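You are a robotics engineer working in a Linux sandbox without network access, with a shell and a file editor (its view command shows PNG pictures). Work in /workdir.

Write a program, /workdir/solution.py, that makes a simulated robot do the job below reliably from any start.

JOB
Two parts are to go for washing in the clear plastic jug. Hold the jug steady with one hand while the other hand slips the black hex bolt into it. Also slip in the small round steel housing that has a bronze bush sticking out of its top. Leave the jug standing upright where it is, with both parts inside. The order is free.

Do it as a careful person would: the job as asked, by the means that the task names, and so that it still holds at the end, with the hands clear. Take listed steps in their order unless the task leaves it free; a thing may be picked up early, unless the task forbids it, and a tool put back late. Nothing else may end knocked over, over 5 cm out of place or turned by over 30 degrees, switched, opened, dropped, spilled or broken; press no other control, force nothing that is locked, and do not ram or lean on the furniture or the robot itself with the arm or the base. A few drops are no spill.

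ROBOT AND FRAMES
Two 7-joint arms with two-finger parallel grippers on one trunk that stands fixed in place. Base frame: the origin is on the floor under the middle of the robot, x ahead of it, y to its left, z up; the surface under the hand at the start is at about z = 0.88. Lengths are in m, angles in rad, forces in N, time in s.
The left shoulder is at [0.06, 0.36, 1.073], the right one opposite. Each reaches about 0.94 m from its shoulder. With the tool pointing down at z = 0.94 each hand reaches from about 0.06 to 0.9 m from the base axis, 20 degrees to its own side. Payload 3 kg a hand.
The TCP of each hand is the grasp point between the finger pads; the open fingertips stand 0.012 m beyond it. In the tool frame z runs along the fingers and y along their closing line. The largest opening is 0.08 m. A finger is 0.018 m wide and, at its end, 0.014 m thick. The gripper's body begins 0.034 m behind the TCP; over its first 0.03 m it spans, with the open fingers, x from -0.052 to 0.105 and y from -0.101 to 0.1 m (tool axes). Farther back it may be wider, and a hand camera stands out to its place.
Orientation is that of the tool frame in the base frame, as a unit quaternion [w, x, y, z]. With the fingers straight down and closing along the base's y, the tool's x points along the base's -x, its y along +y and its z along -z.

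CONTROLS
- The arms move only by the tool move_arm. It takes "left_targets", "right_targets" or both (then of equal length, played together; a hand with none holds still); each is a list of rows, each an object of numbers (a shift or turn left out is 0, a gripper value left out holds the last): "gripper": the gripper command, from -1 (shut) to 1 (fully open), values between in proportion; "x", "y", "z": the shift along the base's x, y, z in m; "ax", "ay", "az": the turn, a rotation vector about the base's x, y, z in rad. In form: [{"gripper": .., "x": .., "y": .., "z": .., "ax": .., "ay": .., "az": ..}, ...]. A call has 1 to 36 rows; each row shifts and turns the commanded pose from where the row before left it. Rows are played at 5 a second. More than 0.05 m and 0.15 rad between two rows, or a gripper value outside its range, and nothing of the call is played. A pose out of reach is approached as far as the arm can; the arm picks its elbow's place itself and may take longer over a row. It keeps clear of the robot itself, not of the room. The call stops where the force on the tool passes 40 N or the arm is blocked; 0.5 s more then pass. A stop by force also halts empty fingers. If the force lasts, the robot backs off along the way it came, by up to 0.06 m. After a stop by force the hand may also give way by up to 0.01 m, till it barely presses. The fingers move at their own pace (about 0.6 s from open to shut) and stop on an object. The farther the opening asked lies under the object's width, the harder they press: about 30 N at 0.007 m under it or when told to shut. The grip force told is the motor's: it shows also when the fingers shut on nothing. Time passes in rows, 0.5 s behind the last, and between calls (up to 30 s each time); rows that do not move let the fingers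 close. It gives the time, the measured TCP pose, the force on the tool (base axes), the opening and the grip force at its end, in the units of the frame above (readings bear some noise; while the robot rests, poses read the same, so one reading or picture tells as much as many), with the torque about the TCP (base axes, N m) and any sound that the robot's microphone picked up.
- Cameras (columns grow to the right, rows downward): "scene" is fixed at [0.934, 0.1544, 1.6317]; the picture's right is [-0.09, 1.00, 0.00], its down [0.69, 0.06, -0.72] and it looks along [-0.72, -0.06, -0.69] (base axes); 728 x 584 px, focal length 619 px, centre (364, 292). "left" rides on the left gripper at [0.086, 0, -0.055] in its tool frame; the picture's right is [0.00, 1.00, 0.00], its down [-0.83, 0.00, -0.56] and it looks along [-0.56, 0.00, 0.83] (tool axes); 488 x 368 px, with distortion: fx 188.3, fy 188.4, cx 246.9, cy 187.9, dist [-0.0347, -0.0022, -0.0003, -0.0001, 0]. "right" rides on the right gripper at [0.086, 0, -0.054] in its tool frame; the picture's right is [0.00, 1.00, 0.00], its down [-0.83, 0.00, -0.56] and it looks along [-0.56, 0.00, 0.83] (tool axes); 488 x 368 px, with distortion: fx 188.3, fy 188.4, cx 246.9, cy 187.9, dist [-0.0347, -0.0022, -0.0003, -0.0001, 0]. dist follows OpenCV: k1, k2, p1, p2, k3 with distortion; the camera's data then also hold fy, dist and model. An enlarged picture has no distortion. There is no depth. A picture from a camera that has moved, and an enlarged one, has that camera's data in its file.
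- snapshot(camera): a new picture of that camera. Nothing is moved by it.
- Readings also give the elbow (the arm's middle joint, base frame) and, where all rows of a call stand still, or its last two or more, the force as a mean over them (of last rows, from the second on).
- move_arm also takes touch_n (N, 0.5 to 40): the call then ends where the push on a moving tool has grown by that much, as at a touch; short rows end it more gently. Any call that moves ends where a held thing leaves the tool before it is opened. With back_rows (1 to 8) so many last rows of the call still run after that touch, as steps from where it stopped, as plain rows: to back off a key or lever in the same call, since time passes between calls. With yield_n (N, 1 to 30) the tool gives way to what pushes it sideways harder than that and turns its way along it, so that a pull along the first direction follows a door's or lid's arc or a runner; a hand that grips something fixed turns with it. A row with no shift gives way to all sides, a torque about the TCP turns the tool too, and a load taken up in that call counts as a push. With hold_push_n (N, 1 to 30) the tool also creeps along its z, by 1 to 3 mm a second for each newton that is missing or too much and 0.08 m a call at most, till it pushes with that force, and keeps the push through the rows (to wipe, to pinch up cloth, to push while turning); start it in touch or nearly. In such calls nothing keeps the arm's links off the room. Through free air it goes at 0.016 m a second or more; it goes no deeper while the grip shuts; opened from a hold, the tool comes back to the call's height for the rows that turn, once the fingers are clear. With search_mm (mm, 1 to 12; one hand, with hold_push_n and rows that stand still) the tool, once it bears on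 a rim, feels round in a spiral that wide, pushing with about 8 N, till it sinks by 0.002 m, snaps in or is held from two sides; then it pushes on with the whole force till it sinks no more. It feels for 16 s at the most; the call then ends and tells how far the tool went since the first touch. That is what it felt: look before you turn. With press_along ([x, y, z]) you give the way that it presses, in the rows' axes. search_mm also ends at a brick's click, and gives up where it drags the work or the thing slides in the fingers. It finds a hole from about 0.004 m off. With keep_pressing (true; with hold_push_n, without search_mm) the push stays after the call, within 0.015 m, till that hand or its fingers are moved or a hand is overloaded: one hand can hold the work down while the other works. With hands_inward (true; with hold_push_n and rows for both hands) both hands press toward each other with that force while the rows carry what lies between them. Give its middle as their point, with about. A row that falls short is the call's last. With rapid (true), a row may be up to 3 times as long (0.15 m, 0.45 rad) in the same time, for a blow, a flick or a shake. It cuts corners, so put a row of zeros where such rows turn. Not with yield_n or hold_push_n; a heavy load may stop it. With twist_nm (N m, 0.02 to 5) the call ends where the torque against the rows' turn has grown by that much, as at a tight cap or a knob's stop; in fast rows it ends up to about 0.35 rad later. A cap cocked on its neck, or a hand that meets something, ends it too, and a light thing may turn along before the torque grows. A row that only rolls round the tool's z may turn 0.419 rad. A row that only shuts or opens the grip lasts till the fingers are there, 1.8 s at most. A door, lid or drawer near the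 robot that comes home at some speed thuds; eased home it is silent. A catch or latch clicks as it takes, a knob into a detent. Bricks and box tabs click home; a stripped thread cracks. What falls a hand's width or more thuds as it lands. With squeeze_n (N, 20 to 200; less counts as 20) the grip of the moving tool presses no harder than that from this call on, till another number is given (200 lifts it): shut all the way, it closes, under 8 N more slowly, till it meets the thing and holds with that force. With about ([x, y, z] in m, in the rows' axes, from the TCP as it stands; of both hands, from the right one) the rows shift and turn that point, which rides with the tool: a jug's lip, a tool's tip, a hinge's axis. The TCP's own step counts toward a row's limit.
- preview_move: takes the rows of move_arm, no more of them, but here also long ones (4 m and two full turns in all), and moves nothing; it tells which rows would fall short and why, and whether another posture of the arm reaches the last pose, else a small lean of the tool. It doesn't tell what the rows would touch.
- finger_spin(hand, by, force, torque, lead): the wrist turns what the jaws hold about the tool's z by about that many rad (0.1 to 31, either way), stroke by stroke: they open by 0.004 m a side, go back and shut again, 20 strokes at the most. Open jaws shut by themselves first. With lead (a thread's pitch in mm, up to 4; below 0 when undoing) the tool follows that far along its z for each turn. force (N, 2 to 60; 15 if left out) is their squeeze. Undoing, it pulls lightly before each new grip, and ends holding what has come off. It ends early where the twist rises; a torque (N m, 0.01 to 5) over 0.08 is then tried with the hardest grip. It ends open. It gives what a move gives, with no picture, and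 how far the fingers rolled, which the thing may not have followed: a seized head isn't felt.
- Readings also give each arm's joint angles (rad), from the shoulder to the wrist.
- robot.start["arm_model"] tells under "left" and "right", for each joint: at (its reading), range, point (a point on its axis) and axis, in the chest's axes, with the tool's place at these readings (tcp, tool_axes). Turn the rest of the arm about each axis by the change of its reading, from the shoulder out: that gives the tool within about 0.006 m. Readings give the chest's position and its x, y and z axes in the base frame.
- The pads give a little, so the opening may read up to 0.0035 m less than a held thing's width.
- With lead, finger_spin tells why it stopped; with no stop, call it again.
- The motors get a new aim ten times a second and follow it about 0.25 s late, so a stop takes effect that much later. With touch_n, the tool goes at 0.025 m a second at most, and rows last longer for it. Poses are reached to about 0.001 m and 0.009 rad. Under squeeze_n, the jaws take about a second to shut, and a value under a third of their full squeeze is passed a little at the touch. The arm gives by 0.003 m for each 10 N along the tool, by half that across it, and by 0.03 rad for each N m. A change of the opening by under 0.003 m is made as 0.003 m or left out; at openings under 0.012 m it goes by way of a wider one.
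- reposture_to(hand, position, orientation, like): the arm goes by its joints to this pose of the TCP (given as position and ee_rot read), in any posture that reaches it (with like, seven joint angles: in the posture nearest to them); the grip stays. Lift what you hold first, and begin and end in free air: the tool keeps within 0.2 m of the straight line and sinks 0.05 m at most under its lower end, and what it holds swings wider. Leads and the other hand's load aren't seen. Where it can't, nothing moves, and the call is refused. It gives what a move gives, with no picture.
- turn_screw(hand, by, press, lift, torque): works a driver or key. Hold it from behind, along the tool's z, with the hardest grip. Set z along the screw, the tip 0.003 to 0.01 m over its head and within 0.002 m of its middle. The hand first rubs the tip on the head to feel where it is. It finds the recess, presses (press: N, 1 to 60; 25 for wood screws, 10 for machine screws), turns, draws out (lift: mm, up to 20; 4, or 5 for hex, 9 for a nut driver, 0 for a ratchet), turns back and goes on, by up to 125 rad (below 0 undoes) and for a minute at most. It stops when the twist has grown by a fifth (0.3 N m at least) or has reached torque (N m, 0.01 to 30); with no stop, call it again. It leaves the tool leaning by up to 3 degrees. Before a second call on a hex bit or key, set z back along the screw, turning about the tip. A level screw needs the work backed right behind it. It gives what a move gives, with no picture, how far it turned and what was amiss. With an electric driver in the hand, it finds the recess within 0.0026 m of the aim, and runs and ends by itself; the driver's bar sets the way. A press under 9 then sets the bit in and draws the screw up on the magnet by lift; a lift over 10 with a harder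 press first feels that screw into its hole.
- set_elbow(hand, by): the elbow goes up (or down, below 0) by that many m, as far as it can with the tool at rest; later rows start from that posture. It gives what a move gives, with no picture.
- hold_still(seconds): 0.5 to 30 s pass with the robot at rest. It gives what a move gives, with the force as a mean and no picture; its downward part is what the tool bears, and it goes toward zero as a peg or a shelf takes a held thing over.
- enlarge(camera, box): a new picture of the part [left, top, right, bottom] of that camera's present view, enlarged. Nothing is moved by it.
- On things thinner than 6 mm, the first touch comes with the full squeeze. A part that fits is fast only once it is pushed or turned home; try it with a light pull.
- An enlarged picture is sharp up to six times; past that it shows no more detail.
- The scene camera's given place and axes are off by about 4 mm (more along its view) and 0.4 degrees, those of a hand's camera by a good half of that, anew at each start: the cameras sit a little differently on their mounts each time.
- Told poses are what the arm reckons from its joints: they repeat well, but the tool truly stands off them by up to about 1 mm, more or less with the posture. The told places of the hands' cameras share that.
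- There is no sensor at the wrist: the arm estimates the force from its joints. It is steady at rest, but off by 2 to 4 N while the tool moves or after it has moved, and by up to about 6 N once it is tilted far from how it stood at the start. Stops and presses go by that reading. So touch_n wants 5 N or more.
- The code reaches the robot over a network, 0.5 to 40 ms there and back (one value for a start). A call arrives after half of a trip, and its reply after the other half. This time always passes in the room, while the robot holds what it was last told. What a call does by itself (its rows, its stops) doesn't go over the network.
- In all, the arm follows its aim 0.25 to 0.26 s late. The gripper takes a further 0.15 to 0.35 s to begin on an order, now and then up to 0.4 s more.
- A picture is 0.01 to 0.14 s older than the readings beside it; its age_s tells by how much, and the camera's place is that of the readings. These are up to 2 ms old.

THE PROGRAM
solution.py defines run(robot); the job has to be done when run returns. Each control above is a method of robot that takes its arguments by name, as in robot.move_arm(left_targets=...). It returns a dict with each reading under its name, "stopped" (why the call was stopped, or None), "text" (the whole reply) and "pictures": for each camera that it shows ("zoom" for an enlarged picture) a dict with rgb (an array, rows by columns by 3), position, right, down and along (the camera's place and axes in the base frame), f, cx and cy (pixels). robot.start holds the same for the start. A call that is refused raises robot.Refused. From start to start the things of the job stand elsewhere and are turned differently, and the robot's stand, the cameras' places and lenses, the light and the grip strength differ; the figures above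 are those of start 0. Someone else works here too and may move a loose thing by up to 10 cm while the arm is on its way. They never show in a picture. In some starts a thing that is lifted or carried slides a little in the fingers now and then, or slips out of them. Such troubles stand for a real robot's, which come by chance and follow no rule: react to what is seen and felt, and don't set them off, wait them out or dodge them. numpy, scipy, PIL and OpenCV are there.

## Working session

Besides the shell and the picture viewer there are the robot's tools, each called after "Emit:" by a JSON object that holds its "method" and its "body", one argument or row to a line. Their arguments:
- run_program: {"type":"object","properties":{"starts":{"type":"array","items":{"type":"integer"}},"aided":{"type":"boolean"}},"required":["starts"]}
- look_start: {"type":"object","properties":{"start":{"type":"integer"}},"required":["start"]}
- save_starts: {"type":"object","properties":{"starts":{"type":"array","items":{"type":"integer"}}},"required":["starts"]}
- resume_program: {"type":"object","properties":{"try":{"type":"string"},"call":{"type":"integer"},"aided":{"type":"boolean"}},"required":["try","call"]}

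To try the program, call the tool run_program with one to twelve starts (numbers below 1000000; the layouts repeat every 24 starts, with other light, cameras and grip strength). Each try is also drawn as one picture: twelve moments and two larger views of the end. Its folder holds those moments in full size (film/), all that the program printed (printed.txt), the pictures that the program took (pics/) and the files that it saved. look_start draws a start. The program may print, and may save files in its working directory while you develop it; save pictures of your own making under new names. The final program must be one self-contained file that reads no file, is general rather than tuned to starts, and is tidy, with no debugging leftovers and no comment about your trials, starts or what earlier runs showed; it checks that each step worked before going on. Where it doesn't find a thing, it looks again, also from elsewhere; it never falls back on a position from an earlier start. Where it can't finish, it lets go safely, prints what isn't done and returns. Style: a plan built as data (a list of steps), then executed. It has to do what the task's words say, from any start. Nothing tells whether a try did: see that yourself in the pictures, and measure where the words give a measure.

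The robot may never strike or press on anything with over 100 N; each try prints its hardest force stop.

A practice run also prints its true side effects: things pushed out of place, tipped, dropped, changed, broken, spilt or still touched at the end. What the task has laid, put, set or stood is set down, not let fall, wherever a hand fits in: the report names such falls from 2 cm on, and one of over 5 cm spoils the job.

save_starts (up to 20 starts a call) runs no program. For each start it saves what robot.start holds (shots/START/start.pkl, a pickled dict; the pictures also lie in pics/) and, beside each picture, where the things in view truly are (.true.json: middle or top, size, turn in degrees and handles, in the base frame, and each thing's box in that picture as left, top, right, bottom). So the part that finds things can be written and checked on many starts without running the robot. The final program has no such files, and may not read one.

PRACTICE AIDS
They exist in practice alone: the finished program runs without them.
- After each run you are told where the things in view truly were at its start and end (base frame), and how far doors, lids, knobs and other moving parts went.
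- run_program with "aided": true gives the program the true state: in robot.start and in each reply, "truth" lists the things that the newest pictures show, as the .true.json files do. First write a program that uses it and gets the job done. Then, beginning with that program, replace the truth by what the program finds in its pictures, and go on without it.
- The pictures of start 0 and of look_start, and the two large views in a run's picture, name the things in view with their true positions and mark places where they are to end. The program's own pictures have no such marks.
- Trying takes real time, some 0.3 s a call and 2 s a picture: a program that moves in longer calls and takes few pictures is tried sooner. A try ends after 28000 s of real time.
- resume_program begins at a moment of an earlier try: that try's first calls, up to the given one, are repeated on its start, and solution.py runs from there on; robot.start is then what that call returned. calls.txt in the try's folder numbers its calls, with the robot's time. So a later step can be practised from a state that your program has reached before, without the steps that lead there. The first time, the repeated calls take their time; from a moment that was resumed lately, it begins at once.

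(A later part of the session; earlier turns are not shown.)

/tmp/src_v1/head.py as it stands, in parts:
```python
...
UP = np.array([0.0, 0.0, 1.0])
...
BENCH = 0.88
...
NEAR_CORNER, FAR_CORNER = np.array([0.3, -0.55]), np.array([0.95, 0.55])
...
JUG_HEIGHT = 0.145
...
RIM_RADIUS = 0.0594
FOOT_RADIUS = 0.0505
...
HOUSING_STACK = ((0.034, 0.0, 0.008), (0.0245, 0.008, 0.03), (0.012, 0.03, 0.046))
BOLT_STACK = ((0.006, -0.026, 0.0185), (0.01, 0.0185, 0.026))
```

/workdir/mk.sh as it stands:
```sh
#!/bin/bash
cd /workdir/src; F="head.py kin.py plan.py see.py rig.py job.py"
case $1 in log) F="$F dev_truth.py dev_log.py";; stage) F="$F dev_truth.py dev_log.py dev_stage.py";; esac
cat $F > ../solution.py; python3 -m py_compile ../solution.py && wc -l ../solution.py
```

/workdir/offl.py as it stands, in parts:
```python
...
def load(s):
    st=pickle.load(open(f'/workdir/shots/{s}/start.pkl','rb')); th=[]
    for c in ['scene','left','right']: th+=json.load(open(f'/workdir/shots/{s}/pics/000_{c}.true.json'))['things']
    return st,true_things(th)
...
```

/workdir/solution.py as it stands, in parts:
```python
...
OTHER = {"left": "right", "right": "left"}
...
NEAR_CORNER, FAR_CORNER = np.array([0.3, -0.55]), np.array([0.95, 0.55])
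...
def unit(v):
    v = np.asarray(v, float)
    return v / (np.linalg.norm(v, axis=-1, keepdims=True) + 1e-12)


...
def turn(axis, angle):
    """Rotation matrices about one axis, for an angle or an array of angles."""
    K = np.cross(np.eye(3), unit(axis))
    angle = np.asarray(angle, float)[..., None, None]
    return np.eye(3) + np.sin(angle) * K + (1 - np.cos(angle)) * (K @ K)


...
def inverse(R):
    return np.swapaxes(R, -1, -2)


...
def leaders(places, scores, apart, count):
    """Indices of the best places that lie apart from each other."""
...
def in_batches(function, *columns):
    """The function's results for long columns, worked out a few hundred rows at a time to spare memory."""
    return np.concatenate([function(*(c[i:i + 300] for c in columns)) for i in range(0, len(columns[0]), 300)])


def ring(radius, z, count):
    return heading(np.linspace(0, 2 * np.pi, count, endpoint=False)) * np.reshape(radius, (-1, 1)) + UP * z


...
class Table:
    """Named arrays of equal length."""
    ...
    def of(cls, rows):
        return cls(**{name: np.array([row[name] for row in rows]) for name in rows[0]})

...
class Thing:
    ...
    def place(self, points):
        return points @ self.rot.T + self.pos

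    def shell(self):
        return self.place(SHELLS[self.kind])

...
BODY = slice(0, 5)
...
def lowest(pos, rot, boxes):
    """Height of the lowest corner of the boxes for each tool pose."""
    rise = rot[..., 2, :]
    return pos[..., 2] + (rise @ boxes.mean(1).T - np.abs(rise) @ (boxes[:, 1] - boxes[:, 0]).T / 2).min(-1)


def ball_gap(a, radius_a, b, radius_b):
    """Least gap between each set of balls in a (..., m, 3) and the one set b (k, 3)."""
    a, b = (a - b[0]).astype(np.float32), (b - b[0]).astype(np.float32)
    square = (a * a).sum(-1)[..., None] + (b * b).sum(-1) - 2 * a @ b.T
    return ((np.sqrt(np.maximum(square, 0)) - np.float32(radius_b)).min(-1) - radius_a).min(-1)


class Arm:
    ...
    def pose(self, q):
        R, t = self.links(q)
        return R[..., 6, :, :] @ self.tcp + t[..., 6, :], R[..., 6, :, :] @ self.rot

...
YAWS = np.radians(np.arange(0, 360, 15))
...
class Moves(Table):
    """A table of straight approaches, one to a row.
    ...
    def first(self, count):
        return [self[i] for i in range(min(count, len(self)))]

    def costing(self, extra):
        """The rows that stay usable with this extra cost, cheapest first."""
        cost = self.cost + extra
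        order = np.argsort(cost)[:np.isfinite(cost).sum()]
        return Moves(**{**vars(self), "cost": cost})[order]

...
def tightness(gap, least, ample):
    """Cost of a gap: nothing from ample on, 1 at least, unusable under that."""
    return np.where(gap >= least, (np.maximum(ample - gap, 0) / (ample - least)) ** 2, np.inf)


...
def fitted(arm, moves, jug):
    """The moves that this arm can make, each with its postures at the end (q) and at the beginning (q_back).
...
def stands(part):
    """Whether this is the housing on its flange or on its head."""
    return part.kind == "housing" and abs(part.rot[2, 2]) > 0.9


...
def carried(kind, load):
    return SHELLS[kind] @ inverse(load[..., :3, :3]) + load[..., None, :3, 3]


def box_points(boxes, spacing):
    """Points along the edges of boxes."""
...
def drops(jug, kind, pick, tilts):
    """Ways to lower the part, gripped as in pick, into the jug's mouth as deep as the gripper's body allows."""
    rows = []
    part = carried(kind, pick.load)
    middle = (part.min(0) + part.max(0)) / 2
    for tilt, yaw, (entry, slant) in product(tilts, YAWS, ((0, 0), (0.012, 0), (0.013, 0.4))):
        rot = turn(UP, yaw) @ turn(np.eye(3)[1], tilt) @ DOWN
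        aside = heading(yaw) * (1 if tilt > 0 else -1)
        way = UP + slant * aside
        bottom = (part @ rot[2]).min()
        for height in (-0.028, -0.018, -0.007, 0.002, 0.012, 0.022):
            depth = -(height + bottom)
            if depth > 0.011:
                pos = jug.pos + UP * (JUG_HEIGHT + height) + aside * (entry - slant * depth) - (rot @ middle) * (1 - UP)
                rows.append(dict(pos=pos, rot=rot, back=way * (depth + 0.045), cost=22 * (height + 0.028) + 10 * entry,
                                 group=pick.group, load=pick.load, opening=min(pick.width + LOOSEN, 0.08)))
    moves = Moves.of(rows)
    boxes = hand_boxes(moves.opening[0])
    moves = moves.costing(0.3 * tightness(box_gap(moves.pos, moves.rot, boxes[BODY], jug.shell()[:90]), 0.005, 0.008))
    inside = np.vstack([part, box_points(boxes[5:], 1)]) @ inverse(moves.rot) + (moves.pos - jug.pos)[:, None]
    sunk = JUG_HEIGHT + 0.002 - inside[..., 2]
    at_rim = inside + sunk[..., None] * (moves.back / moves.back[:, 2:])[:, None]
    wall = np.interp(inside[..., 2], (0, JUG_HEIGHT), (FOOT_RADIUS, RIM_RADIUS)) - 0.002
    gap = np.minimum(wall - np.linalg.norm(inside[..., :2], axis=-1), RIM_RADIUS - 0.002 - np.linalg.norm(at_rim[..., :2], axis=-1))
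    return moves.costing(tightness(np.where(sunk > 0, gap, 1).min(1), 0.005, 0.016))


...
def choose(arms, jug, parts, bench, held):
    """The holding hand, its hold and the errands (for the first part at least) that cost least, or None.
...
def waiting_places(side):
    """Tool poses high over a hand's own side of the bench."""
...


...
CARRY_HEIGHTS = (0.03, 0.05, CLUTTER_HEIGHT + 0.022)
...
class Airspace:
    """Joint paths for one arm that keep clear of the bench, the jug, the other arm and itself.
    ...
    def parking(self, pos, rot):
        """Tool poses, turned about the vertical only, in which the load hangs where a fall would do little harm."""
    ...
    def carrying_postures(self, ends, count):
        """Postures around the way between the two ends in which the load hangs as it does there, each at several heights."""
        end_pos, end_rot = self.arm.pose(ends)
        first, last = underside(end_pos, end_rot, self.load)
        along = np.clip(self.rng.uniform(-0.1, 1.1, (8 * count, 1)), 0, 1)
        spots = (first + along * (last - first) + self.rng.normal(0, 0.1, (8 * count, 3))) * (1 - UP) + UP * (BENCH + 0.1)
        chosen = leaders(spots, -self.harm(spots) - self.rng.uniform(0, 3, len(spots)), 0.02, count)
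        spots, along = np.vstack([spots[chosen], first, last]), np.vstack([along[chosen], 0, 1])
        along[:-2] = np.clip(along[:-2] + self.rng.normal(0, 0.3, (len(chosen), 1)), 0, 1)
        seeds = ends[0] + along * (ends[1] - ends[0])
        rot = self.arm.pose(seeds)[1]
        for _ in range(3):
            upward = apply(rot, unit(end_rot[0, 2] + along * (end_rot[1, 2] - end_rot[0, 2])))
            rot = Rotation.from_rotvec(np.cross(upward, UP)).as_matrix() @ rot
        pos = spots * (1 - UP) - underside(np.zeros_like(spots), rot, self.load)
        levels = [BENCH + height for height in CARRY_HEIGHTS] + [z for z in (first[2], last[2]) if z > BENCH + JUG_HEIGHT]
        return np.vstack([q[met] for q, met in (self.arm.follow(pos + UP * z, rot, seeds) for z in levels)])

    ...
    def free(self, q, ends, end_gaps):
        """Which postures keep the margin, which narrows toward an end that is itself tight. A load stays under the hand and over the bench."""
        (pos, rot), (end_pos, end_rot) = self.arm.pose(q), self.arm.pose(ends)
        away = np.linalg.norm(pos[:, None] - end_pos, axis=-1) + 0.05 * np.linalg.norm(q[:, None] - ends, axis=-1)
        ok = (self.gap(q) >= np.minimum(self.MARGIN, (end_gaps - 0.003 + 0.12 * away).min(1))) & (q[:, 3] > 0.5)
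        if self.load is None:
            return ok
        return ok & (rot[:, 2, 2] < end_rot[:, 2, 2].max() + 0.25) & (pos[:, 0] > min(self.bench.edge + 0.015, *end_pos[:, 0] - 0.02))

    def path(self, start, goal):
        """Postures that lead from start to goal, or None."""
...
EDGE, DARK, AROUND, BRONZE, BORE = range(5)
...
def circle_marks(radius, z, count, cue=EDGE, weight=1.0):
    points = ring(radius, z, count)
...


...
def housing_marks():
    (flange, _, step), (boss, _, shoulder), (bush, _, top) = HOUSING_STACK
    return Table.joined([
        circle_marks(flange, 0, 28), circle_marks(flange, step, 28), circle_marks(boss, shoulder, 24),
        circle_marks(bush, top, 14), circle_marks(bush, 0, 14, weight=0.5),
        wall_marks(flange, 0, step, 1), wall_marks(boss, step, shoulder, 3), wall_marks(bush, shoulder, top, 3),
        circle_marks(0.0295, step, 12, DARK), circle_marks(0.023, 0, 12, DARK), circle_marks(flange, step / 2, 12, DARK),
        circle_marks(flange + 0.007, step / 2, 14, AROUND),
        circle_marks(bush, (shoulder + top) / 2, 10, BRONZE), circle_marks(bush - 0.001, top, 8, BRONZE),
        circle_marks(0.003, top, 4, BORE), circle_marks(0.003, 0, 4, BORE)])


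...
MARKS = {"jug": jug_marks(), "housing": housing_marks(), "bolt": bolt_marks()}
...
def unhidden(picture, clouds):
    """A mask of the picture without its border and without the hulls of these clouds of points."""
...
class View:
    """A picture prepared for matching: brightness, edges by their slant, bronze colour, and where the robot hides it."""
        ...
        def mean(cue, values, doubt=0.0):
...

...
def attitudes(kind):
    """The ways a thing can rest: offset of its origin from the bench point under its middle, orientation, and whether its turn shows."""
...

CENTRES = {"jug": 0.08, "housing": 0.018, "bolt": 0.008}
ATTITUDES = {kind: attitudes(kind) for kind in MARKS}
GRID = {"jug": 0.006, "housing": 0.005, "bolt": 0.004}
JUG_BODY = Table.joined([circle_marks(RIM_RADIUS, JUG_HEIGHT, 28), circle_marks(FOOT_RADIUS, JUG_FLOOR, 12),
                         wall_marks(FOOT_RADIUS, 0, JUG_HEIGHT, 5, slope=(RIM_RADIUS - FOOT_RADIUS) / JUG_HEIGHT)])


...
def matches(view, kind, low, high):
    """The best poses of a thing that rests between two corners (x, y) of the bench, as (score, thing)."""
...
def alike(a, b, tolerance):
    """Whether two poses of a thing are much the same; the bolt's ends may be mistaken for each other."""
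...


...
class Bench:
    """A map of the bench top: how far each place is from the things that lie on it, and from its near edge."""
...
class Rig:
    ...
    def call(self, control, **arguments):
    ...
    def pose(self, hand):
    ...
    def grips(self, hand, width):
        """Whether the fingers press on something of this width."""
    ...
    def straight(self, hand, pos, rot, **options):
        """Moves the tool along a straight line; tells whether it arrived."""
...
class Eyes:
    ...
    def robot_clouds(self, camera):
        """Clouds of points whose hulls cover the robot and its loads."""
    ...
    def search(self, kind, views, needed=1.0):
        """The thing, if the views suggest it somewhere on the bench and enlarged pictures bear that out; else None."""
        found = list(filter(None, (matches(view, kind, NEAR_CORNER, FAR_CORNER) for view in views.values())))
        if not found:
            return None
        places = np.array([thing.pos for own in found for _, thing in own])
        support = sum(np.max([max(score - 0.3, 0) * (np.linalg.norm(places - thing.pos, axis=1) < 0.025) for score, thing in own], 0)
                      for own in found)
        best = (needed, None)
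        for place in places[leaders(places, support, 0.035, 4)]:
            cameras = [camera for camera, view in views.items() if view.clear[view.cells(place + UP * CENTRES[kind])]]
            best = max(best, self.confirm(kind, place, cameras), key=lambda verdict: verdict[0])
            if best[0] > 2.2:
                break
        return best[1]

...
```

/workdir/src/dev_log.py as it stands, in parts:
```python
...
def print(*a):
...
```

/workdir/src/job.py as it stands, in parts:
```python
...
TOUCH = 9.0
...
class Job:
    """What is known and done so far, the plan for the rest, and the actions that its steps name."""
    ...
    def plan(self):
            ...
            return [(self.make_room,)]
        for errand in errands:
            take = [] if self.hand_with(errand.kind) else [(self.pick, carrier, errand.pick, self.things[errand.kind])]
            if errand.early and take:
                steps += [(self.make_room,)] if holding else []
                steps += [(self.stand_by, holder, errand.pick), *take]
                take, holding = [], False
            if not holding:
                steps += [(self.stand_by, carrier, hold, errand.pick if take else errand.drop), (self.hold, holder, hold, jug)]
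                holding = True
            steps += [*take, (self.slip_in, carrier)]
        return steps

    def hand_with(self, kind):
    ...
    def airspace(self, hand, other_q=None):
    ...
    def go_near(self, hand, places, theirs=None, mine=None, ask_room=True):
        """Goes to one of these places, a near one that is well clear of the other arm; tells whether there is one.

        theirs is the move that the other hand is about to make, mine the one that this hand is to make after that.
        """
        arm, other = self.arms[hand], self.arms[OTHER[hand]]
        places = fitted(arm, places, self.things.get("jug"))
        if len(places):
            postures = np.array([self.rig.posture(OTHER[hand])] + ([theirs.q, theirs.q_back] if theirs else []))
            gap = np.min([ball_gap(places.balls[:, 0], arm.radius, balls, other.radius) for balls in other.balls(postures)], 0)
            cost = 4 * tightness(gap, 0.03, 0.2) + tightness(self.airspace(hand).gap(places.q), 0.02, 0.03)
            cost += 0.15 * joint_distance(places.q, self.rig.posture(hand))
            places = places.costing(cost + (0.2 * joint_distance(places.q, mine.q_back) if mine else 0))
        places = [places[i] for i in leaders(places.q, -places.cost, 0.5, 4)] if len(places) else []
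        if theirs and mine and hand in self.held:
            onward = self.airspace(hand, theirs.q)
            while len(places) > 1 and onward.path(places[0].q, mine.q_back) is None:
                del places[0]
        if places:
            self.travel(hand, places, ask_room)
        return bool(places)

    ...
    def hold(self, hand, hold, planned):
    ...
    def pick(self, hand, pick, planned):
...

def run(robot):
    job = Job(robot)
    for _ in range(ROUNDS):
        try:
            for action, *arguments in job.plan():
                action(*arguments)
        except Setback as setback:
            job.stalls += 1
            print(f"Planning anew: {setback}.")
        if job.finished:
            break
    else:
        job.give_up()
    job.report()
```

```bash
cd /workdir; cp -r src /tmp/src_019; python3 - <<'EOF'
R={
('kin',95):'''    for z in np.linspace(0.01, 0.13, 7):
        rings.append(ring(np.interp(z, (0, JUG_HEIGHT), (FOOT_RADIUS, RIM_RADIUS - 0.001)), z, 30))''',
('kin',244):'''        groups = [self.centre[self.link == i] @ inverse(R[..., i, :, :]) + t[..., i, None, :] for i in range(7)]
        return np.concatenate(groups, -2)''',
('plan',36):'''        shifted = dict(pos=(self.pos - old.pos) @ R.T + new.pos, rot=R @ self.rot, back=self.back @ R.T)
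        return Moves(**{**vars(self), **shifted})''',
('plan',53):'''    """Least height of each set of balls over what may stand on the bench; less will do where a map shows it bare."""''',
('plan',162):'''            place = part.place(UP * (0.022 + 0.01 * abs(tilt))) - 0.004 * rot[:, 2]
            yield place, rot, 2 * boss, 20 * tilt ** 2 + 4 * roll ** 2, 0''',
('plan',182):'''    """Ways to take a part off the bench, with the fingers clear of the obstacles and, if possible, of all else."""''',
('plan',185):'''        across = np.sign(part.rot[:, 2] @ rot[:, 0]) * unit(rot[:, 1] * (1 - UP))
        skew = np.arcsin(across @ part.rot[:, 2]) if part.kind == "bolt" else 0''',
('plan',195):'''        body_height = lowest(moves.pos, moves.rot, boxes[BODY]) - BENCH
        cost = 2 * tightness(gap, 0.005, 0.02) + tightness(body_height, 0.022, 0.045)''',
('plan',241):'''    gap = np.minimum(wall - np.linalg.norm(inside[..., :2], axis=-1),
                     RIM_RADIUS - 0.002 - np.linalg.norm(at_rim[..., :2], axis=-1))''',
('plan',258):'''    own = np.broadcast_to(own, (len(moves), *own.shape))
    points = np.concatenate([own, carried(kind, moves.load)], 1) @ inverse(moves.rot)''',
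('plan',279):'''    upright = np.abs((moves.rot @ moves.load[:, :3, :3])[:, 2, 2])
    return fitted(arm, moves.costing(stands(part) * 10 * (1 - upright)), jug)''',
('plan',382):'''        """What a fall of the load from these places would cost: more from high up, near things and near the edge."""''',
('plan',388):'''        overhang = np.clip(0.025 - from_edge, 0, 0.04)
        return np.where(from_jug < 0.03, 1, 20 * height * (1 + 3 * crowded)) + 1500 * overhang''',
('plan',402):'''        """Postures around the way between the two ends in which the load hangs as it does there, at several heights."""''',
('plan',406):'''        spots = first + along * (last - first) + self.rng.normal(0, 0.1, (8 * count, 3))
        spots[:, 2] = BENCH + 0.1''',
('plan',416):'''        levels = [BENCH + height for height in CARRY_HEIGHTS]
        levels += [z for z in (first[2], last[2]) if z > BENCH + JUG_HEIGHT]''',
('plan',437):'''        """Which postures keep the margin, which narrows toward an end that is itself tight.

        A load has to stay under the hand and over the bench.
        """''',
('plan',443):'''        hanging = rot[:, 2, 2] < end_rot[:, 2, 2].max() + 0.25
        return ok & hanging & (pos[:, 0] > min(self.bench.edge + 0.015, *end_pos[:, 0] - 0.02))''',
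('plan',473):'''    """The cheapest route from node 0 to node 1, or None. A guessed cost is checked once a best route relies on it."""''',
('see',21):'''    """Places on a model that show a cue. With a radius they lie on one side of a tube's silhouette."""''',
('see',58):'''        circle_marks(0.0295, step, 12, DARK), circle_marks(0.023, 0, 12, DARK),
        circle_marks(flange, step / 2, 12, DARK), circle_marks(flange + 0.007, step / 2, 14, AROUND),''',
('see',59):None,
('see',80):'''    """Where the marks lie in the model's frame for each place (n, 3) of the eye, and how much each counts."""''',
('see',123):'''    """A picture prepared for matching: brightness, edges by slant, bronze colour, and where the robot hides it."""''',
('see',133):'''        golden = np.minimum((red - blue - 0.25) / 0.3, (green - blue - 0.35 * (red - green)) / 0.1)
        self.bronze = np.clip(golden, 0, 1) * (red - green > 0.1)''',
('see',181):'''        bronze = mean(BRONZE, self.bronze[rows, columns], 3.0)
        return 0.75 * score + 0.15 * contrast + 0.25 * bronze + 0.05 * mean(BORE, dark, 0.5)''',
('see',192):'''    """Height and orientation of a part as it rests on the bench with its axis at this slope, pointing along x."""''',
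('see',198):'''    """The ways a thing can rest: offset from the bench point under its middle, orientation, whether a turn shows."""''',
('see',200):'''        yaws = np.radians(np.arange(0, 360, 7.5))
        return Table.of([dict(offset=np.zeros(3), rot=turn(UP, yaw), turns=True) for yaw in yaws])''',
('see',201):'''    ways = [(LYING_SLOPE[kind], yaw) for yaw in YAWS]
    if kind == "housing":
        ways += [(np.pi / 2, 0), (-np.pi / 2, 0)]''',
('see',218):'''    """The points of a bench grid worth trying: under a round outline for the jug, at an odd patch for a part."""''',
('see',223):'''        upright = np.tile(np.eye(3), (len(places), 1, 1))
        merit = in_batches(partial(view.score, kind, slack=0.7 * GRID[kind], table=JUG_BODY), places, upright)''',
('see',229):'''    if kind == "housing":
        odd = np.minimum(np.abs(dent), 0.6) + 3 * view.bronze * (cv2.dilate(dent, np.ones((5, 5))) > 0.3)
    else:
        odd = np.clip(dent - 0.15, 0, 0.7)''',
('see',232):'''    peakedness = cv2.GaussianBlur(odd, (0, 0), spread) - cv2.GaussianBlur(odd, (0, 0), 2.5 * spread)
    merit = np.where(clear, peakedness.ravel(), -np.inf)''',
('see',246):'''        spin = turn(UP, np.array([0, -1, 1, -2, 2] if turns else [0]) * step / LEVERS[kind])''',
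('see',266):'''    features = np.column_stack([places, 0.025 * pointing])
    chosen = {i for apart in (0.02, 0.008) for i in leaders(features, scores, apart, 8)}''',
('see',278):'''    score, thing = max(found, key=lambda match: match[0] + 0.03 * bool(expected and alike(match[1], expected, 0.015)))''',
('see',293):'''    radii = np.arange(0.002, 0.046, 0.003)
    points = jug.place(np.vstack([ring(r, z, int(4 + 2000 * r)) for r in radii for z in (0.01, 0.025, 0.04)]))''',
('see',319):'''        bordered = np.pad(free, 1, constant_values=((1, 0), (0, 0))).astype(np.uint8)
        self.room = self.CELL * cv2.distanceTransform(bordered, cv2.DIST_L2, 5)''',
('see',323):'''        """How much each place differs from bare bench in detail or colour, 1 being the limit; NaN if not seen well."""''',
('see',326):'''        clear = view.clear * unhidden(view.camera, [thing.shell() for thing in known])
        clear = cv2.erode(clear, np.ones((7, 7), np.uint8))''',
('see',336):'''        cells = np.rint((points[..., :2] - NEAR_CORNER) / self.CELL) + 1
        cells = np.clip(cells, 0, np.array(self.room.shape) - 1).astype(np.intp)''',
('rig',72):'''            data.update({axis: R @ data[axis] for axis in ("right", "down", "along")})
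            data["position"] = pos + R @ (data["position"] - first_pos)''',
('rig',86):'''        box = np.r_[middle - half, middle + half].astype(int).tolist()
        return self.call("enlarge", camera=name, box=box)["pictures"]["zoom"]''',
('rig',116):'''            boxes = boxes[[0, 5, 6, 7, 8]] if camera == hand else boxes
            clouds += [box_points([box], 0.02) @ rot.T + pos for box in boxes]''',
('rig',140):'''        """How strongly enlarged pictures bear out a thing near this place (from 1 on it is found), and its pose."""''',
('rig',148):'''        doubts = sum(old.kind == kind and np.linalg.norm(old.pos - thing.pos) < 0.015 for old in self.refuted)
        return strength - 0.4 * doubts, thing''',
('rig',156):'''        support = sum(np.max([max(score - 0.3, 0) * (np.linalg.norm(places - thing.pos, axis=1) < 0.025)
                              for score, thing in own], 0) for own in found)''',
('rig',157):None,
('rig',167):'''        """The pose of a known thing as the hand's camera shows it close by; None if no camera shows it in place."""''',
('job',50):'''        jug = self.things["jug"]
        parts = [self.things[kind] for kind in sorted(wanted, key=lambda kind: not self.hand_with(kind))]''',
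('job',68):'''                steps += [(self.stand_by, carrier, hold, errand.pick if take else errand.drop),
                          (self.hold, holder, hold, jug)]''',
('job',96):'''        """Looks for things from where the cameras are, then from over their last places, then all over the bench."""''',
('job',136):'''        """Looks at a thing from close by and shifts the move to where it is; if it has moved, a new plan is due."""''',
('job',167):'''        """Takes the hand through free air to the beginning of the first of these moves that it can reach; gives it."""''',
('job',202):'''            gap = np.min([ball_gap(places.balls[:, 0], arm.radius, balls, other.radius)
                          for balls in other.balls(postures)], 0)''',
('job',216):'''        """Leaves the room to the other hand: low over bare bench if it has a load and can do so, else high up."""''',
('job',217):'''        go_near = partial(self.go_near, hand, theirs=theirs, mine=mine, ask_room=ask_room)
        if not (hand in self.held and go_near(self.airspace(hand).parking(*self.rig.pose(hand)))):
            go_near(waiting_places(self.arms[hand].side))''',
('job',218):None,
('job',283):'''        arrived = self.rig.straight(hand, drop.pos, drop.rot, touch_n=TOUCH)
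        ready = arrived and self.rig.grips(holder, self.held[holder].move.width)''',
('job',368):'''                reason = self.undone.get(kind, "the job was broken off")
                print(f"Not done: the {kind} has not been put into the jug; {reason}.")''',
}
for f in ('kin','plan','see','rig','job'):
    L=open(f'src/{f}.py').read().split('\n'); out=[]
    for i,l in enumerate(L,1):
        if (f,i) in R:
            if R[f,i] is None: print('dropped',f,l)
            else: out.append(R[f,i])
        else: out.append(l)
    s='\n'.join(out)
    if f=='see':
        s=s.replace('''GRID = {"jug": 0.006, "housing": 0.005, "bolt": 0.004}
''','''GRID = {"jug": 0.006, "housing": 0.005, "bolt": 0.004}
LEVERS = {"jug": 0.07, "housing": 0.025, "bolt": 0.02}
''').replace('''CENTRES = {"jug": 0.08, "housing": 0.018, "bolt": 0.008}
ATTITUDES = {kind: attitudes(kind) for kind in MARKS}
''','''ATTITUDES = {kind: attitudes(kind) for kind in MARKS}

# For the search (m): the height of a thing's middle, the spacing of the places tried, and the radius at which a turn shows.
CENTRES = {"jug": 0.08, "housing": 0.018, "bolt": 0.008}
'''.replace("the height of a thing's middle, the spacing of the places tried, and the radius at which a turn shows","height of a thing's middle, spacing of the places tried, and the radius at which a turn shows"))
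    open(f'src/{f}.py','w').write(s)
s=open('src/head.py').read()
s=s.replace('''BOLT_STACK = ((0.006, -0.026, 0.0185), (0.01, 0.0185, 0.026))
''','''BOLT_STACK = ((0.006, -0.026, 0.0185), (0.01, 0.0185, 0.026))

# The slope (rad) of a part's axis as it lies on its side.
LYING_SLOPE = {"housing": -0.408, "bolt": 0.07}
''')
open('src/head.py','w').write(s)
s=open('src/job.py').read()
old=s[s.index("def run(robot):"):]
print(old)
EOF
./mk.sh; awk 'length>120{print NR": "$0}' solution.py
```

```text
dropped see         circle_marks(flange + 0.007, step / 2, 14, AROUND),
dropped rig                       for own in found)
dropped job             self.go_near(hand, waiting_places(self.arms[hand].side), theirs, mine, ask_room)
def run(robot):
    job = Job(robot)
    for _ in range(ROUNDS):
        try:
            for action, *arguments in job.plan():
                action(*arguments)
        except Setback as setback:
            job.stalls += 1
            print(f"Planning anew: {setback}.")
        if job.finished:
            break
    else:
        job.give_up()
    job.report()

1773 ../solution.py
```

```bash
cd /workdir; python3 - <<'EOF'
s=open('src/job.py').read()
s=s.replace('''            except Setback as setback:
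                print(f"While letting go: {setback}.")''','''            except Exception as trouble:
                print(f"While letting go: {trouble}.")''')
s=s.replace('''def run(robot):
    job = Job(robot)''','''def run(robot):
    """Plans and executes until the job is done; any trouble leads to a new plan from where things stand."""
    job = Job(robot)''').replace('''        except Setback as setback:
            job.stalls += 1
            print(f"Planning anew: {setback}.")''','''        except Exception as trouble:
            job.stalls += 1
            print(f"Planning anew: {trouble}.")''')
open('src/job.py','w').write(s)
EOF
./mk.sh; export OMP_NUM_THREADS=1 OPENBLAS_NUM_THREADS=1
cat > /tmp/eq.py <<'EOF'
import sys,pickle,hashlib
exec(open(sys.argv[1]).read())
exec(open('/workdir/offl.py').read().split("if __name__")[0])
class Rb:
    class Refused(Exception): pass
for s in (2,7,16):
    st,T=load(s); r=Rb(); r.start=st; job=Job(r)
    views={c:View(p,job.eyes.robot_clouds(c)) for c,p in st['pictures'].items()}
    out=[sorted(round(float(m[0]),5) for m in matches(views['scene'],k,NEAR_CORNER,FAR_CORNER))[-2:] for k in T]
    b=Bench(views.values(),T.values()); hand,hold,er=choose(job.arms,T['jug'],[T['housing'],T['bolt']],b,{})
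    a=job.arms[OTHER[hand]]; sp=Airspace(a,job.arms[hand],hold.q,T['jug'],b,carried('housing',er[0].pick.load)[::3]); p=sp.path(er[0].pick.q_back,er[0].drop.q_back)
    print(s,out,float(b.room.sum()),hand,hold.cost,[e.cost for e in er],None if p is None else np.sum(p))
EOF
(python3 /tmp/eq.py /tmp/good_019.py > /tmp/a.txt 2>&1 &  python3 /tmp/eq.py solution.py > /tmp/b.txt 2>&1; wait); cat /tmp/a.txt; diff /tmp/a.txt /tmp/b.txt && echo same
```

```text
1774 ../solution.py
2 [[0.60807, 0.6089], [0.59857, 0.60883], [0.74592, 0.75057]] 1018.3663330078125 left 0.11390604777837748 [np.float64(2.1611558297543096), np.float64(3.1369167484888254)] 6.560665268996958
7 [[0.61762, 0.61762], [0.53234, 0.62451], [0.42916, 0.50619]] 1298.4375 left 0.40818758497457297 [np.float64(5.090302779995191), np.float64(2.835071888996921)] 4.4222029877906746
16 [[0.5892, 0.58921], [0.57934, 0.67727], [0.71306, 0.7342]] 1746.98876953125 right 0.8808653313292614 [np.float64(2.2885419742528077), np.float64(2.8321917703974857)] 6.695415155270009
same
```

Emit:
{"method": "run_program", "body": {
  "starts": [108,109,110,111,112,113,114,115]
}}

```text
start 108: the program ran to its end; ended at 169 s after 105 calls; force stops 0; side effects: none; picture: runs/021_start108/film.png
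truly, at the start (base frame, m): measuring jug middle [0.743, -0.164, 0.952], turned -179.0 degrees; hex bolt middle [0.612, 0.002, 0.888], turned 89.0 degrees; bush housing middle [0.587, -0.161, 0.895], turned -130.0 degrees; left bronze bush middle [0.587, -0.161, 0.913], slid to 0.0 (shut 0.0, open 0.016); scouring sponge middle [0.6, -0.325, 0.896]; lock washer middle [0.567, 0.133, 0.883], turned 178.0 degrees; lock washer middle [0.567, 0.161, 0.883], turned 147.0 degrees; lock washer middle [0.565, 0.103, 0.883], turned -142.0 degrees; lock washer middle [0.564, 0.069, 0.883], turned 75.0 degrees; oil brush middle [0.47, -0.412, 0.884], turned -98.0 degrees; lock washer middle [0.564, 0.037, 0.883], turned 22.0 degrees; lock washer middle [0.562, 0.007, 0.883], turned -35.0 degrees; long shaft key middle [0.574, 0.348, 0.893], turned 89.0 degrees; back-up plate middle [0.722, 0.239, 0.887], turned 90.0 degrees; red shop rag middle [0.632, -0.497, 0.883], its own corners [[0.704, -0.586, 0.883], [0.72, -0.429, 0.883], [0.564, -0.412, 0.886], [0.548, -0.568, 0.883]], 100% lying open
truly, at the end (base frame, m): measuring jug middle [0.742, -0.165, 0.952], turned -179.0 degrees; hex bolt middle [0.795, -0.18, 0.917], turned 49.0 degrees; bush housing middle [0.755, -0.169, 0.899], turned 2.0 degrees; lock washer middle [0.564, 0.037, 0.883], turned 22.0 degrees; lock washer middle [0.564, 0.069, 0.883], turned 75.0 degrees; red shop rag middle [0.632, -0.497, 0.883], its own corners [[0.704, -0.586, 0.883], [0.72, -0.429, 0.883], [0.564, -0.412, 0.886], [0.548, -0.568, 0.883]], 100% lying open; lock washer middle [0.562, 0.007, 0.883], turned -35.0 degrees; lock washer middle [0.565, 0.103, 0.883], turned -142.0 degrees; lock washer middle [0.567, 0.133, 0.883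], turned 178.0 degrees; scouring sponge middle [0.6, -0.325, 0.896]; lock washer middle [0.567, 0.161, 0.883], turned 147.0 degrees; oil brush middle [0.47, -0.412, 0.884], turned -98.0 degrees; oil pot middle [0.46, -0.59, 0.917], turned 90.0 degrees; retaining ring middle [0.746, 0.046, 0.881], turned 90.0 degrees; ink pad middle [0.77, -0.63, 0.888], turned 180.0 degrees; check scale middle [0.912, -0.43, 0.914], turned 90.0 degrees
truly, parts that move: left bronze bush slides from 0 (shut) to 16 (open) mm: 0 at the start, 0 to 0 on the way, 0 at the end; scale tare key slides from 0 (shut) to 2 (open) mm: -0 at the start, -0 to -0 on the way, -0 at the end
The housing is in the jug.
The bolt is in the jug.

start 109: the program ran to its end; ended at 218 s after 132 calls; force stops 0; side effects: none; picture: runs/021_start109/film.png
truly, at the start (base frame, m): measuring jug middle [0.751, -0.2, 0.952], turned -176.0 degrees; hex bolt middle [0.562, 0.002, 0.888], turned 89.0 degrees; bush housing middle [0.394, 0.212, 0.895], turned -22.0 degrees; lock washer middle [0.517, 0.134, 0.883], turned 178.0 degrees; lock washer middle [0.515, 0.103, 0.883], turned -142.0 degrees; left bronze bush middle [0.394, 0.212, 0.913], slid to 0.0 (shut 0.0, open 0.016); lock washer middle [0.517, 0.162, 0.883], turned 147.0 degrees; lock washer middle [0.514, 0.069, 0.883], turned 75.0 degrees; lock washer middle [0.514, 0.037, 0.883], turned 22.0 degrees; lock washer middle [0.512, 0.007, 0.883], turned -35.0 degrees; back-up plate middle [0.672, 0.239, 0.887], turned 90.0 degrees; retaining ring middle [0.696, 0.046, 0.881], turned 90.0 degrees; long shaft key middle [0.524, 0.348, 0.893], turned 89.0 degrees; scouring sponge middle [0.55, -0.325, 0.896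]
truly, at the end (base frame, m): measuring jug middle [0.751, -0.2, 0.952], turned -176.0 degrees; hex bolt middle [0.789, -0.211, 0.914], turned 54.0 degrees; bush housing middle [0.761, -0.196, 0.899], turned -153.0 degrees; retaining ring middle [0.696, 0.046, 0.881], turned 90.0 degrees; red shop rag middle [0.582, -0.497, 0.883], its own corners [[0.655, -0.586, 0.883], [0.67, -0.429, 0.883], [0.514, -0.411, 0.886], [0.498, -0.567, 0.883]], 100% lying open; scouring sponge middle [0.55, -0.325, 0.896]; lock washer middle [0.514, 0.037, 0.883], turned 22.0 degrees; lock washer middle [0.514, 0.069, 0.883], turned 75.0 degrees; lock washer middle [0.512, 0.007, 0.883], turned -35.0 degrees; lock washer middle [0.515, 0.103, 0.883], turned -142.0 degrees; lock washer middle [0.517, 0.134, 0.883], turned 178.0 degrees; check scale middle [0.863, -0.43, 0.914], turned 90.0 degrees; lock washer middle [0.517, 0.162, 0.883], turned 147.0 degrees; ink pad middle [0.72, -0.629, 0.888], turned -180.0 degrees; back-up plate middle [0.672, 0.239, 0.887], turned 90.0 degrees; oil brush middle [0.42, -0.412, 0.884], turned -98.0 degrees
truly, parts that move: left bronze bush slides from 0 (shut) to 16 (open) mm: 0 at the start, 0 to 0 on the way, 0 at the end; scale tare key slides from 0 (shut) to 2 (open) mm: -0 at the start, -0 to -0 on the way, -0 at the end
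Planning anew: the left hand has no free way.
Planning anew: the left hand has no free way.
Planning anew: the housing has slipped from the right hand.
The housing is in the jug.
The bolt is in the jug.

start 110: the program ran to its end; ended at 153 s after 93 calls; force stops 0; side effects: none; picture: runs/021_start110/film.png
truly, at the start (base frame, m): measuring jug middle [0.525, -0.086, 0.952], turned 42.0 degrees; hex bolt middle [0.612, 0.052, 0.888], turned 89.0 degrees; bush housing middle [0.395, 0.17, 0.895], turned 27.0 degrees; lock washer middle [0.567, 0.211, 0.883], turned 147.0 degrees; lock washer middle [0.567, 0.183, 0.883], turned 178.0 degrees; lock washer middle [0.565, 0.153, 0.883], turned -142.0 degrees; long shaft key middle [0.574, 0.398, 0.893], turned 89.0 degrees; back-up plate middle [0.722, 0.289, 0.887], turned 90.0 degrees; scouring sponge middle [0.6, -0.275, 0.896]; lock washer middle [0.564, 0.119, 0.883], turned 75.0 degrees; left bronze bush middle [0.395, 0.17, 0.913], slid to 0.0 (shut 0.0, open 0.016); lock washer middle [0.564, 0.087, 0.883], turned 22.0 degrees
truly, at the end (base frame, m): measuring jug middle [0.524, -0.085, 0.952], turned 43.0 degrees; hex bolt middle [0.51, -0.094, 0.936], turned 99.0 degrees; bush housing middle [0.514, -0.096, 0.899], turned -33.0 degrees; left bronze bush middle [0.514, -0.096, 0.917], slid to 0.0 (shut 0.0, open 0.016); scouring sponge middle [0.6, -0.275, 0.896]; lock washer middle [0.565, 0.153, 0.883], turned -142.0 degrees; lock washer middle [0.567, 0.183, 0.883], turned 178.0 degrees; lock washer middle [0.564, 0.119, 0.883], turned 75.0 degrees; lock washer middle [0.567, 0.211, 0.883], turned 147.0 degrees; lock washer middle [0.564, 0.087, 0.883],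 turned 22.0 degrees; oil brush middle [0.47, -0.362, 0.884], turned -98.0 degrees; retaining ring middle [0.746, 0.096, 0.881], turned 90.0 degrees; lock washer middle [0.562, 0.057, 0.883], turned -35.0 degrees; back-up plate middle [0.722, 0.289, 0.887], turned 90.0 degrees; long shaft key middle [0.574, 0.398, 0.893], turned 89.0 degrees; red shop rag middle [0.632, -0.447, 0.883], its own corners [[0.704, -0.536, 0.883], [0.72, -0.379, 0.883], [0.564, -0.362, 0.886], [0.548, -0.518, 0.883]], 100% lying open
truly, parts that move: left bronze bush slides from 0 (shut) to 16 (open) mm: 0 at the start, 0 to 0 on the way, 0 at the end
The housing is in the jug.
The bolt is in the jug.

start 111: the program ran to its end; ended at 249 s after 152 calls; force stops 0; side effects: none; picture: runs/021_start111/film.png
truly, at the start (base frame, m): measuring jug middle [0.715, -0.119, 0.952], turned 159.0 degrees; hex bolt middle [0.562, 0.052, 0.888], turned 89.0 degrees; bush housing middle [0.379, 0.183, 0.895], turned 97.0 degrees; scouring sponge middle [0.55, -0.275, 0.896]; left bronze bush middle [0.379, 0.183, 0.913], slid to 0.0 (shut 0.0, open 0.016); lock washer middle [0.517, 0.212, 0.883], turned 147.0 degrees
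truly, at the end (base frame, m): measuring jug middle [0.716, -0.118, 0.952], turned 160.0 degrees; hex bolt middle [0.729, -0.121, 0.936], turned 15.0 degrees; bush housing middle [0.728, -0.119, 0.899], turned -105.0 degrees; scouring sponge middle [0.55, -0.275, 0.896]; retaining ring middle [0.696, 0.096, 0.881], turned 90.0 degrees; left bronze bush middle [0.728, -0.119, 0.917], slid to 0.0 (shut 0.0, open 0.016); red shop rag middle [0.582, -0.447, 0.883], its own corners [[0.655, -0.536, 0.883], [0.67, -0.379, 0.883], [0.514, -0.361, 0.886], [0.498, -0.517, 0.883]], 100% lying open; lock washer middle [0.512, 0.057, 0.883], turned -35.0 degrees; lock washer middle [0.514, 0.087, 0.883], turned 22.0 degrees; lock washer middle [0.514, 0.119, 0.883], turned 75.0 degrees; check scale middle [0.863, -0.38, 0.914], turned 90.0 degrees; lock washer middle [0.514, 0.153, 0.883], turned -142.0 degrees; lock washer middle [0.517, 0.184, 0.883], turned 178.0 degrees; lock washer middle [0.517, 0.212, 0.883], turned 147.0 degrees; oil brush middle [0.42, -0.362, 0.884], turned -98.0 degrees; ink pad middle [0.72, -0.579, 0.888], turned -180.0 degrees
truly, parts that move: left bronze bush slides from 0 (shut) to 16 (open) mm: 0 at the start, 0 to 0 on the way, 0 at the end; scale tare key slides from 0 (shut) to 2 (open) mm: -0 at the start, -0 to -0 on the way, -0 at the end; scale power key slides from 0 (shut) to 2 (open) mm: -0 at the start, -0 to -0 on the way, -0 at the end
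Planning anew: the right hand does not see the housing in its place.
Planning anew: the right hand could not get past the other.
The housing is in the jug.
The bolt is in the jug.

start 112: the program ran to its end; ended at 123 s after 83 calls; force stops 0; side effects: none; picture: runs/021_start112/film.png
truly, at the start (base frame, m): measuring jug middle [0.659, -0.068, 0.952], turned -7.0 degrees; hex bolt middle [0.662, 0.102, 0.888], turned 89.0 degrees; bush housing middle [0.451, 0.005, 0.895], turned -137.0 degrees; left bronze bush middle [0.451, 0.005, 0.913], slid to 0.0 (shut 0.0, open 0.016); lock washer middle [0.614, 0.137, 0.883], turned 22.0 degrees; lock washer middle [0.614, 0.169, 0.883], turned 75.0 degrees; oil brush middle [0.52, -0.312, 0.884], turned -98.0 degrees; lock washer middle [0.612, 0.107, 0.883], turned -35.0 degrees; lock washer middle [0.615, 0.203, 0.883], turned -142.0 degrees
truly, at the end (base frame, m): measuring jug middle [0.659, -0.07, 0.952], turned -4.0 degrees; hex bolt middle [0.607, -0.063, 0.91], turned 10.0 degrees; bush housing middle [0.653, -0.069, 0.899], turned -140.0 degrees; scouring sponge middle [0.65, -0.225, 0.896]; lock washer middle [0.614, 0.137, 0.883], turned 22.0 degrees; lock washer middle [0.614, 0.169, 0.883], turned 75.0 degrees; lock washer middle [0.612, 0.107, 0.883], turned -35.0 degrees; lock washer middle [0.615, 0.203, 0.883], turned -142.0 degrees; left bronze bush middle [0.653, -0.069, 0.917], slid to 0.0 (shut 0.0, open 0.016); lock washer middle [0.617, 0.233, 0.883], turned 178.0 degrees; lock washer middle [0.617, 0.261, 0.883], turned 147.0 degrees; oil brush middle [0.52, -0.312, 0.884], turned -98.0 degrees; red shop rag middle [0.682, -0.397, 0.883], its own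 corners [[0.754, -0.486, 0.883], [0.77, -0.329, 0.883], [0.614, -0.312, 0.886], [0.598, -0.468, 0.883]], 100% lying open; oil pot middle [0.51, -0.49, 0.917], turned 90.0 degrees; retaining ring middle [0.796, 0.146, 0.881], turned 90.0 degrees
truly, parts that move: left bronze bush slides from 0 (shut) to 16 (open) mm: 0 at the start, 0 to 0 on the way, 0 at the end
The housing is in the jug.
The bolt is in the jug.

start 113: the program ran to its end; ended at 144 s after 88 calls; force stops 0; side effects: none; picture: runs/021_start113/film.png
truly, at the start (base frame, m): measuring jug middle [0.636, -0.086, 0.952], turned -175.0 degrees; hex bolt middle [0.662, 0.102, 0.888], turned 89.0 degrees; bush housing middle [0.65, 0.042, 0.895], turned -176.0 degrees; lock washer middle [0.617, 0.233, 0.883], turned 178.0 degrees; lock washer middle [0.615, 0.203, 0.883], turned -142.0 degrees; lock washer middle [0.617, 0.261, 0.883], turned 147.0 degrees; lock washer middle [0.614, 0.169, 0.883], turned 75.0 degrees; lock washer middle [0.614, 0.137, 0.883], turned 22.0 degrees; lock washer middle [0.612, 0.107, 0.883], turned -35.0 degrees; left bronze bush middle [0.65, 0.042, 0.913], slid to 0.0 (shut 0.0, open 0.016); scouring sponge middle [0.65, -0.225, 0.896]; long shaft key middle [0.624, 0.448, 0.893], turned 89.0 degrees; back-up plate middle [0.772, 0.339, 0.887], turned 90.0 degrees; oil brush middle [0.52, -0.312, 0.884], turned -98.0 degrees; retaining ring middle [0.796, 0.146, 0.881], turned 90.0 degrees
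truly, at the end (base frame, m): measuring jug middle [0.636, -0.087, 0.952], turned -177.0 degrees; hex bolt middle [0.652, -0.086, 0.936], turned -40.0 degrees; bush housing middle [0.652, -0.088, 0.899], turned 129.0 degrees; lock washer middle [0.614, 0.137, 0.883], turned 22.0 degrees; lock washer middle [0.614, 0.169, 0.883], turned 75.0 degrees; lock washer middle [0.612, 0.107, 0.883], turned -35.0 degrees; lock washer middle [0.615, 0.203, 0.883], turned -142.0 degrees; oil brush middle [0.52, -0.312, 0.884], turned -98.0 degrees; lock washer middle [0.617, 0.233, 0.883], turned 178.0 degrees; lock washer middle [0.617, 0.261, 0.883], turned 147.0 degrees; scouring sponge middle [0.65, -0.225, 0.896]; retaining ring middle [0.796, 0.146, 0.881], turned 90.0 degrees; left bronze bush middle [0.652, -0.088, 0.917], slid to 0.0 (shut 0.0, open 0.016); oil pot middle [0.51, -0.49, 0.917], turned 90.0 degrees; back-up plate middle [0.772, 0.339, 0.887], turned 90.0 degrees; red shop rag middle [0.682, -0.397, 0.883], its own corners [[0.754, -0.486, 0.883], [0.77, -0.329, 0.883], [0.614, -0.312, 0.886], [0.598, -0.468, 0.883]], 100% lying open
truly, parts that move: left bronze bush slides from 0 (shut) to 16 (open) mm: 0 at the start, 0 to 0 on the way, 0 at the end
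Planning anew: the housing has slipped from the left hand.
The housing is in the jug.
The bolt is in the jug.

start 114: the program ran to its end; ended at 258 s after 164 calls; force stops 0; side effects: none; picture: runs/021_start114/film.png
truly, at the start (base frame, m): measuring jug middle [0.766, -0.12, 0.952], turned 175.0 degrees; hex bolt middle [0.662, 0.052, 0.888], turned 89.0 degrees; bush housing middle [0.502, -0.113, 0.895], turned 13.0 degrees; lock washer middle [0.614, 0.153, 0.883], turned -142.0 degrees; lock washer middle [0.614, 0.119, 0.883], turned 75.0 degrees; left bronze bush middle [0.502, -0.113, 0.913], slid to 0.0 (shut 0.0, open 0.016); lock washer middle [0.617, 0.184, 0.883], turned 178.0 degrees; lock washer middle [0.614, 0.087, 0.883], turned 22.0 degrees; lock washer middle [0.617, 0.212, 0.883], turned 147.0 degrees; lock washer middle [0.612, 0.058, 0.883], turned -35.0 degrees; scouring sponge middle [0.65, -0.275, 0.896]; oil brush middle [0.52, -0.362, 0.884], turned -98.0 degrees
truly, at the end (base frame, m): measuring jug middle [0.768, -0.117, 0.952], turned 172.0 degrees; hex bolt middle [0.782, -0.119, 0.936], turned 45.0 degrees; bush housing middle [0.782, -0.12, 0.899], turned 27.0 degrees; scouring sponge middle [0.65, -0.275, 0.896]; lock washer middle [0.612, 0.058, 0.883], turned -35.0 degrees; lock washer middle [0.614, 0.087, 0.883], turned 22.0 degrees; lock washer middle [0.614, 0.119, 0.883], turned 75.0 degrees; red shop rag middle [0.682, -0.447, 0.883], its own corners [[0.755, -0.536, 0.883], [0.77, -0.379, 0.883], [0.614, -0.361, 0.886], [0.598, -0.517, 0.883]], 100% lying open; lock washer middle [0.614, 0.153, 0.883], turned -142.0 degrees; oil brush middle [0.52, -0.362, 0.884], turned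 -98.0 degrees; lock washer middle [0.617, 0.184, 0.883], turned 178.0 degrees; left bronze bush middle [0.782, -0.12, 0.917], slid to 0.0 (shut 0.0, open 0.016); lock washer middle [0.617, 0.212, 0.883], turned 147.0 degrees; retaining ring middle [0.796, 0.096, 0.881], turned 90.0 degrees; oil pot middle [0.51, -0.54, 0.917], turned 90.0 degrees; back-up plate middle [0.772, 0.289, 0.887], turned 90.0 degrees
truly, parts that move: left bronze bush slides from 0 (shut) to 16 (open) mm: 0 at the start, 0 to 0 on the way, 0 at the end; scale power key slides from 0 (shut) to 2 (open) mm: -0 at the start, -0 to -0 on the way, -0 at the end; scale tare key slides from 0 (shut) to 2 (open) mm: -0 at the start, -0 to -0 on the way, -0 at the end
Planning anew: the right hand met something on its way to the housing.
Planning anew: the housing has slipped from the right hand.
Planning anew: the housing has slipped from the right hand.
The housing is in the jug.
The bolt is in the jug.

start 115: the program ran to its end; ended at 148 s after 92 calls; force stops 0; side effects: none; picture: runs/021_start115/film.png
truly, at the start (base frame, m): measuring jug middle [0.501, -0.093, 0.952], turned 124.0 degrees; hex bolt middle [0.662, 0.052, 0.888], turned 89.0 degrees; bush housing middle [0.457, 0.086, 0.895], turned 152.0 degrees; lock washer middle [0.617, 0.211, 0.883], turned 147.0 degrees; lock washer middle [0.617, 0.183, 0.883], turned 178.0 degrees; lock washer middle [0.615, 0.153, 0.883], turned -142.0 degrees; lock washer middle [0.614, 0.119, 0.883], turned 75.0 degrees; lock washer middle [0.614, 0.087, 0.883], turned 22.0 degrees; left bronze bush middle [0.457, 0.086, 0.913], slid to 0.0 (shut 0.0, open 0.016); lock washer middle [0.612, 0.057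, 0.883], turned -35.0 degrees; back-up plate middle [0.772, 0.289, 0.887], turned 90.0 degrees; long shaft key middle [0.624, 0.398, 0.893], turned 89.0 degrees; retaining ring middle [0.796, 0.096, 0.881], turned 90.0 degrees
truly, at the end (base frame, m): measuring jug middle [0.5, -0.093, 0.952], turned 124.0 degrees; hex bolt middle [0.499, -0.137, 0.91], turned -39.0 degrees; bush housing middle [0.507, -0.093, 0.899], turned 126.0 degrees; red shop rag middle [0.682, -0.447, 0.883], its own corners [[0.754, -0.536, 0.883], [0.77, -0.379, 0.883], [0.614, -0.362, 0.886], [0.598, -0.518, 0.883]], 100% lying open; lock washer middle [0.615, 0.153, 0.883], turned -142.0 degrees; lock washer middle [0.614, 0.119, 0.883], turned 75.0 degrees; lock washer middle [0.617, 0.183, 0.883], turned 178.0 degrees; oil pot middle [0.51, -0.54, 0.917], turned 90.0 degrees; lock washer middle [0.614, 0.087, 0.883], turned 22.0 degrees; lock washer middle [0.617, 0.211, 0.883], turned 147.0 degrees; lock washer middle [0.612, 0.057, 0.883], turned -35.0 degrees; degreaser spray middle [0.5, -0.68, 0.992], turned 70.0 degrees; oil brush middle [0.52, -0.362, 0.884], turned -98.0 degrees; scouring sponge middle [0.65, -0.275, 0.896]; left bronze bush middle [0.507, -0.093, 0.917], slid to 0.0 (shut 0.0, open 0.016); ink pad middle [0.82, -0.58, 0.888], turned 180.0 degrees
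truly, parts that move: left bronze bush slides from 0 (shut) to 16 (open) mm: 0 at the start, 0 to 0 on the way, 0 at the end
Planning anew: the right hand does not see the housing in its place.
The housing is in the jug.
The bolt is in the jug.
```

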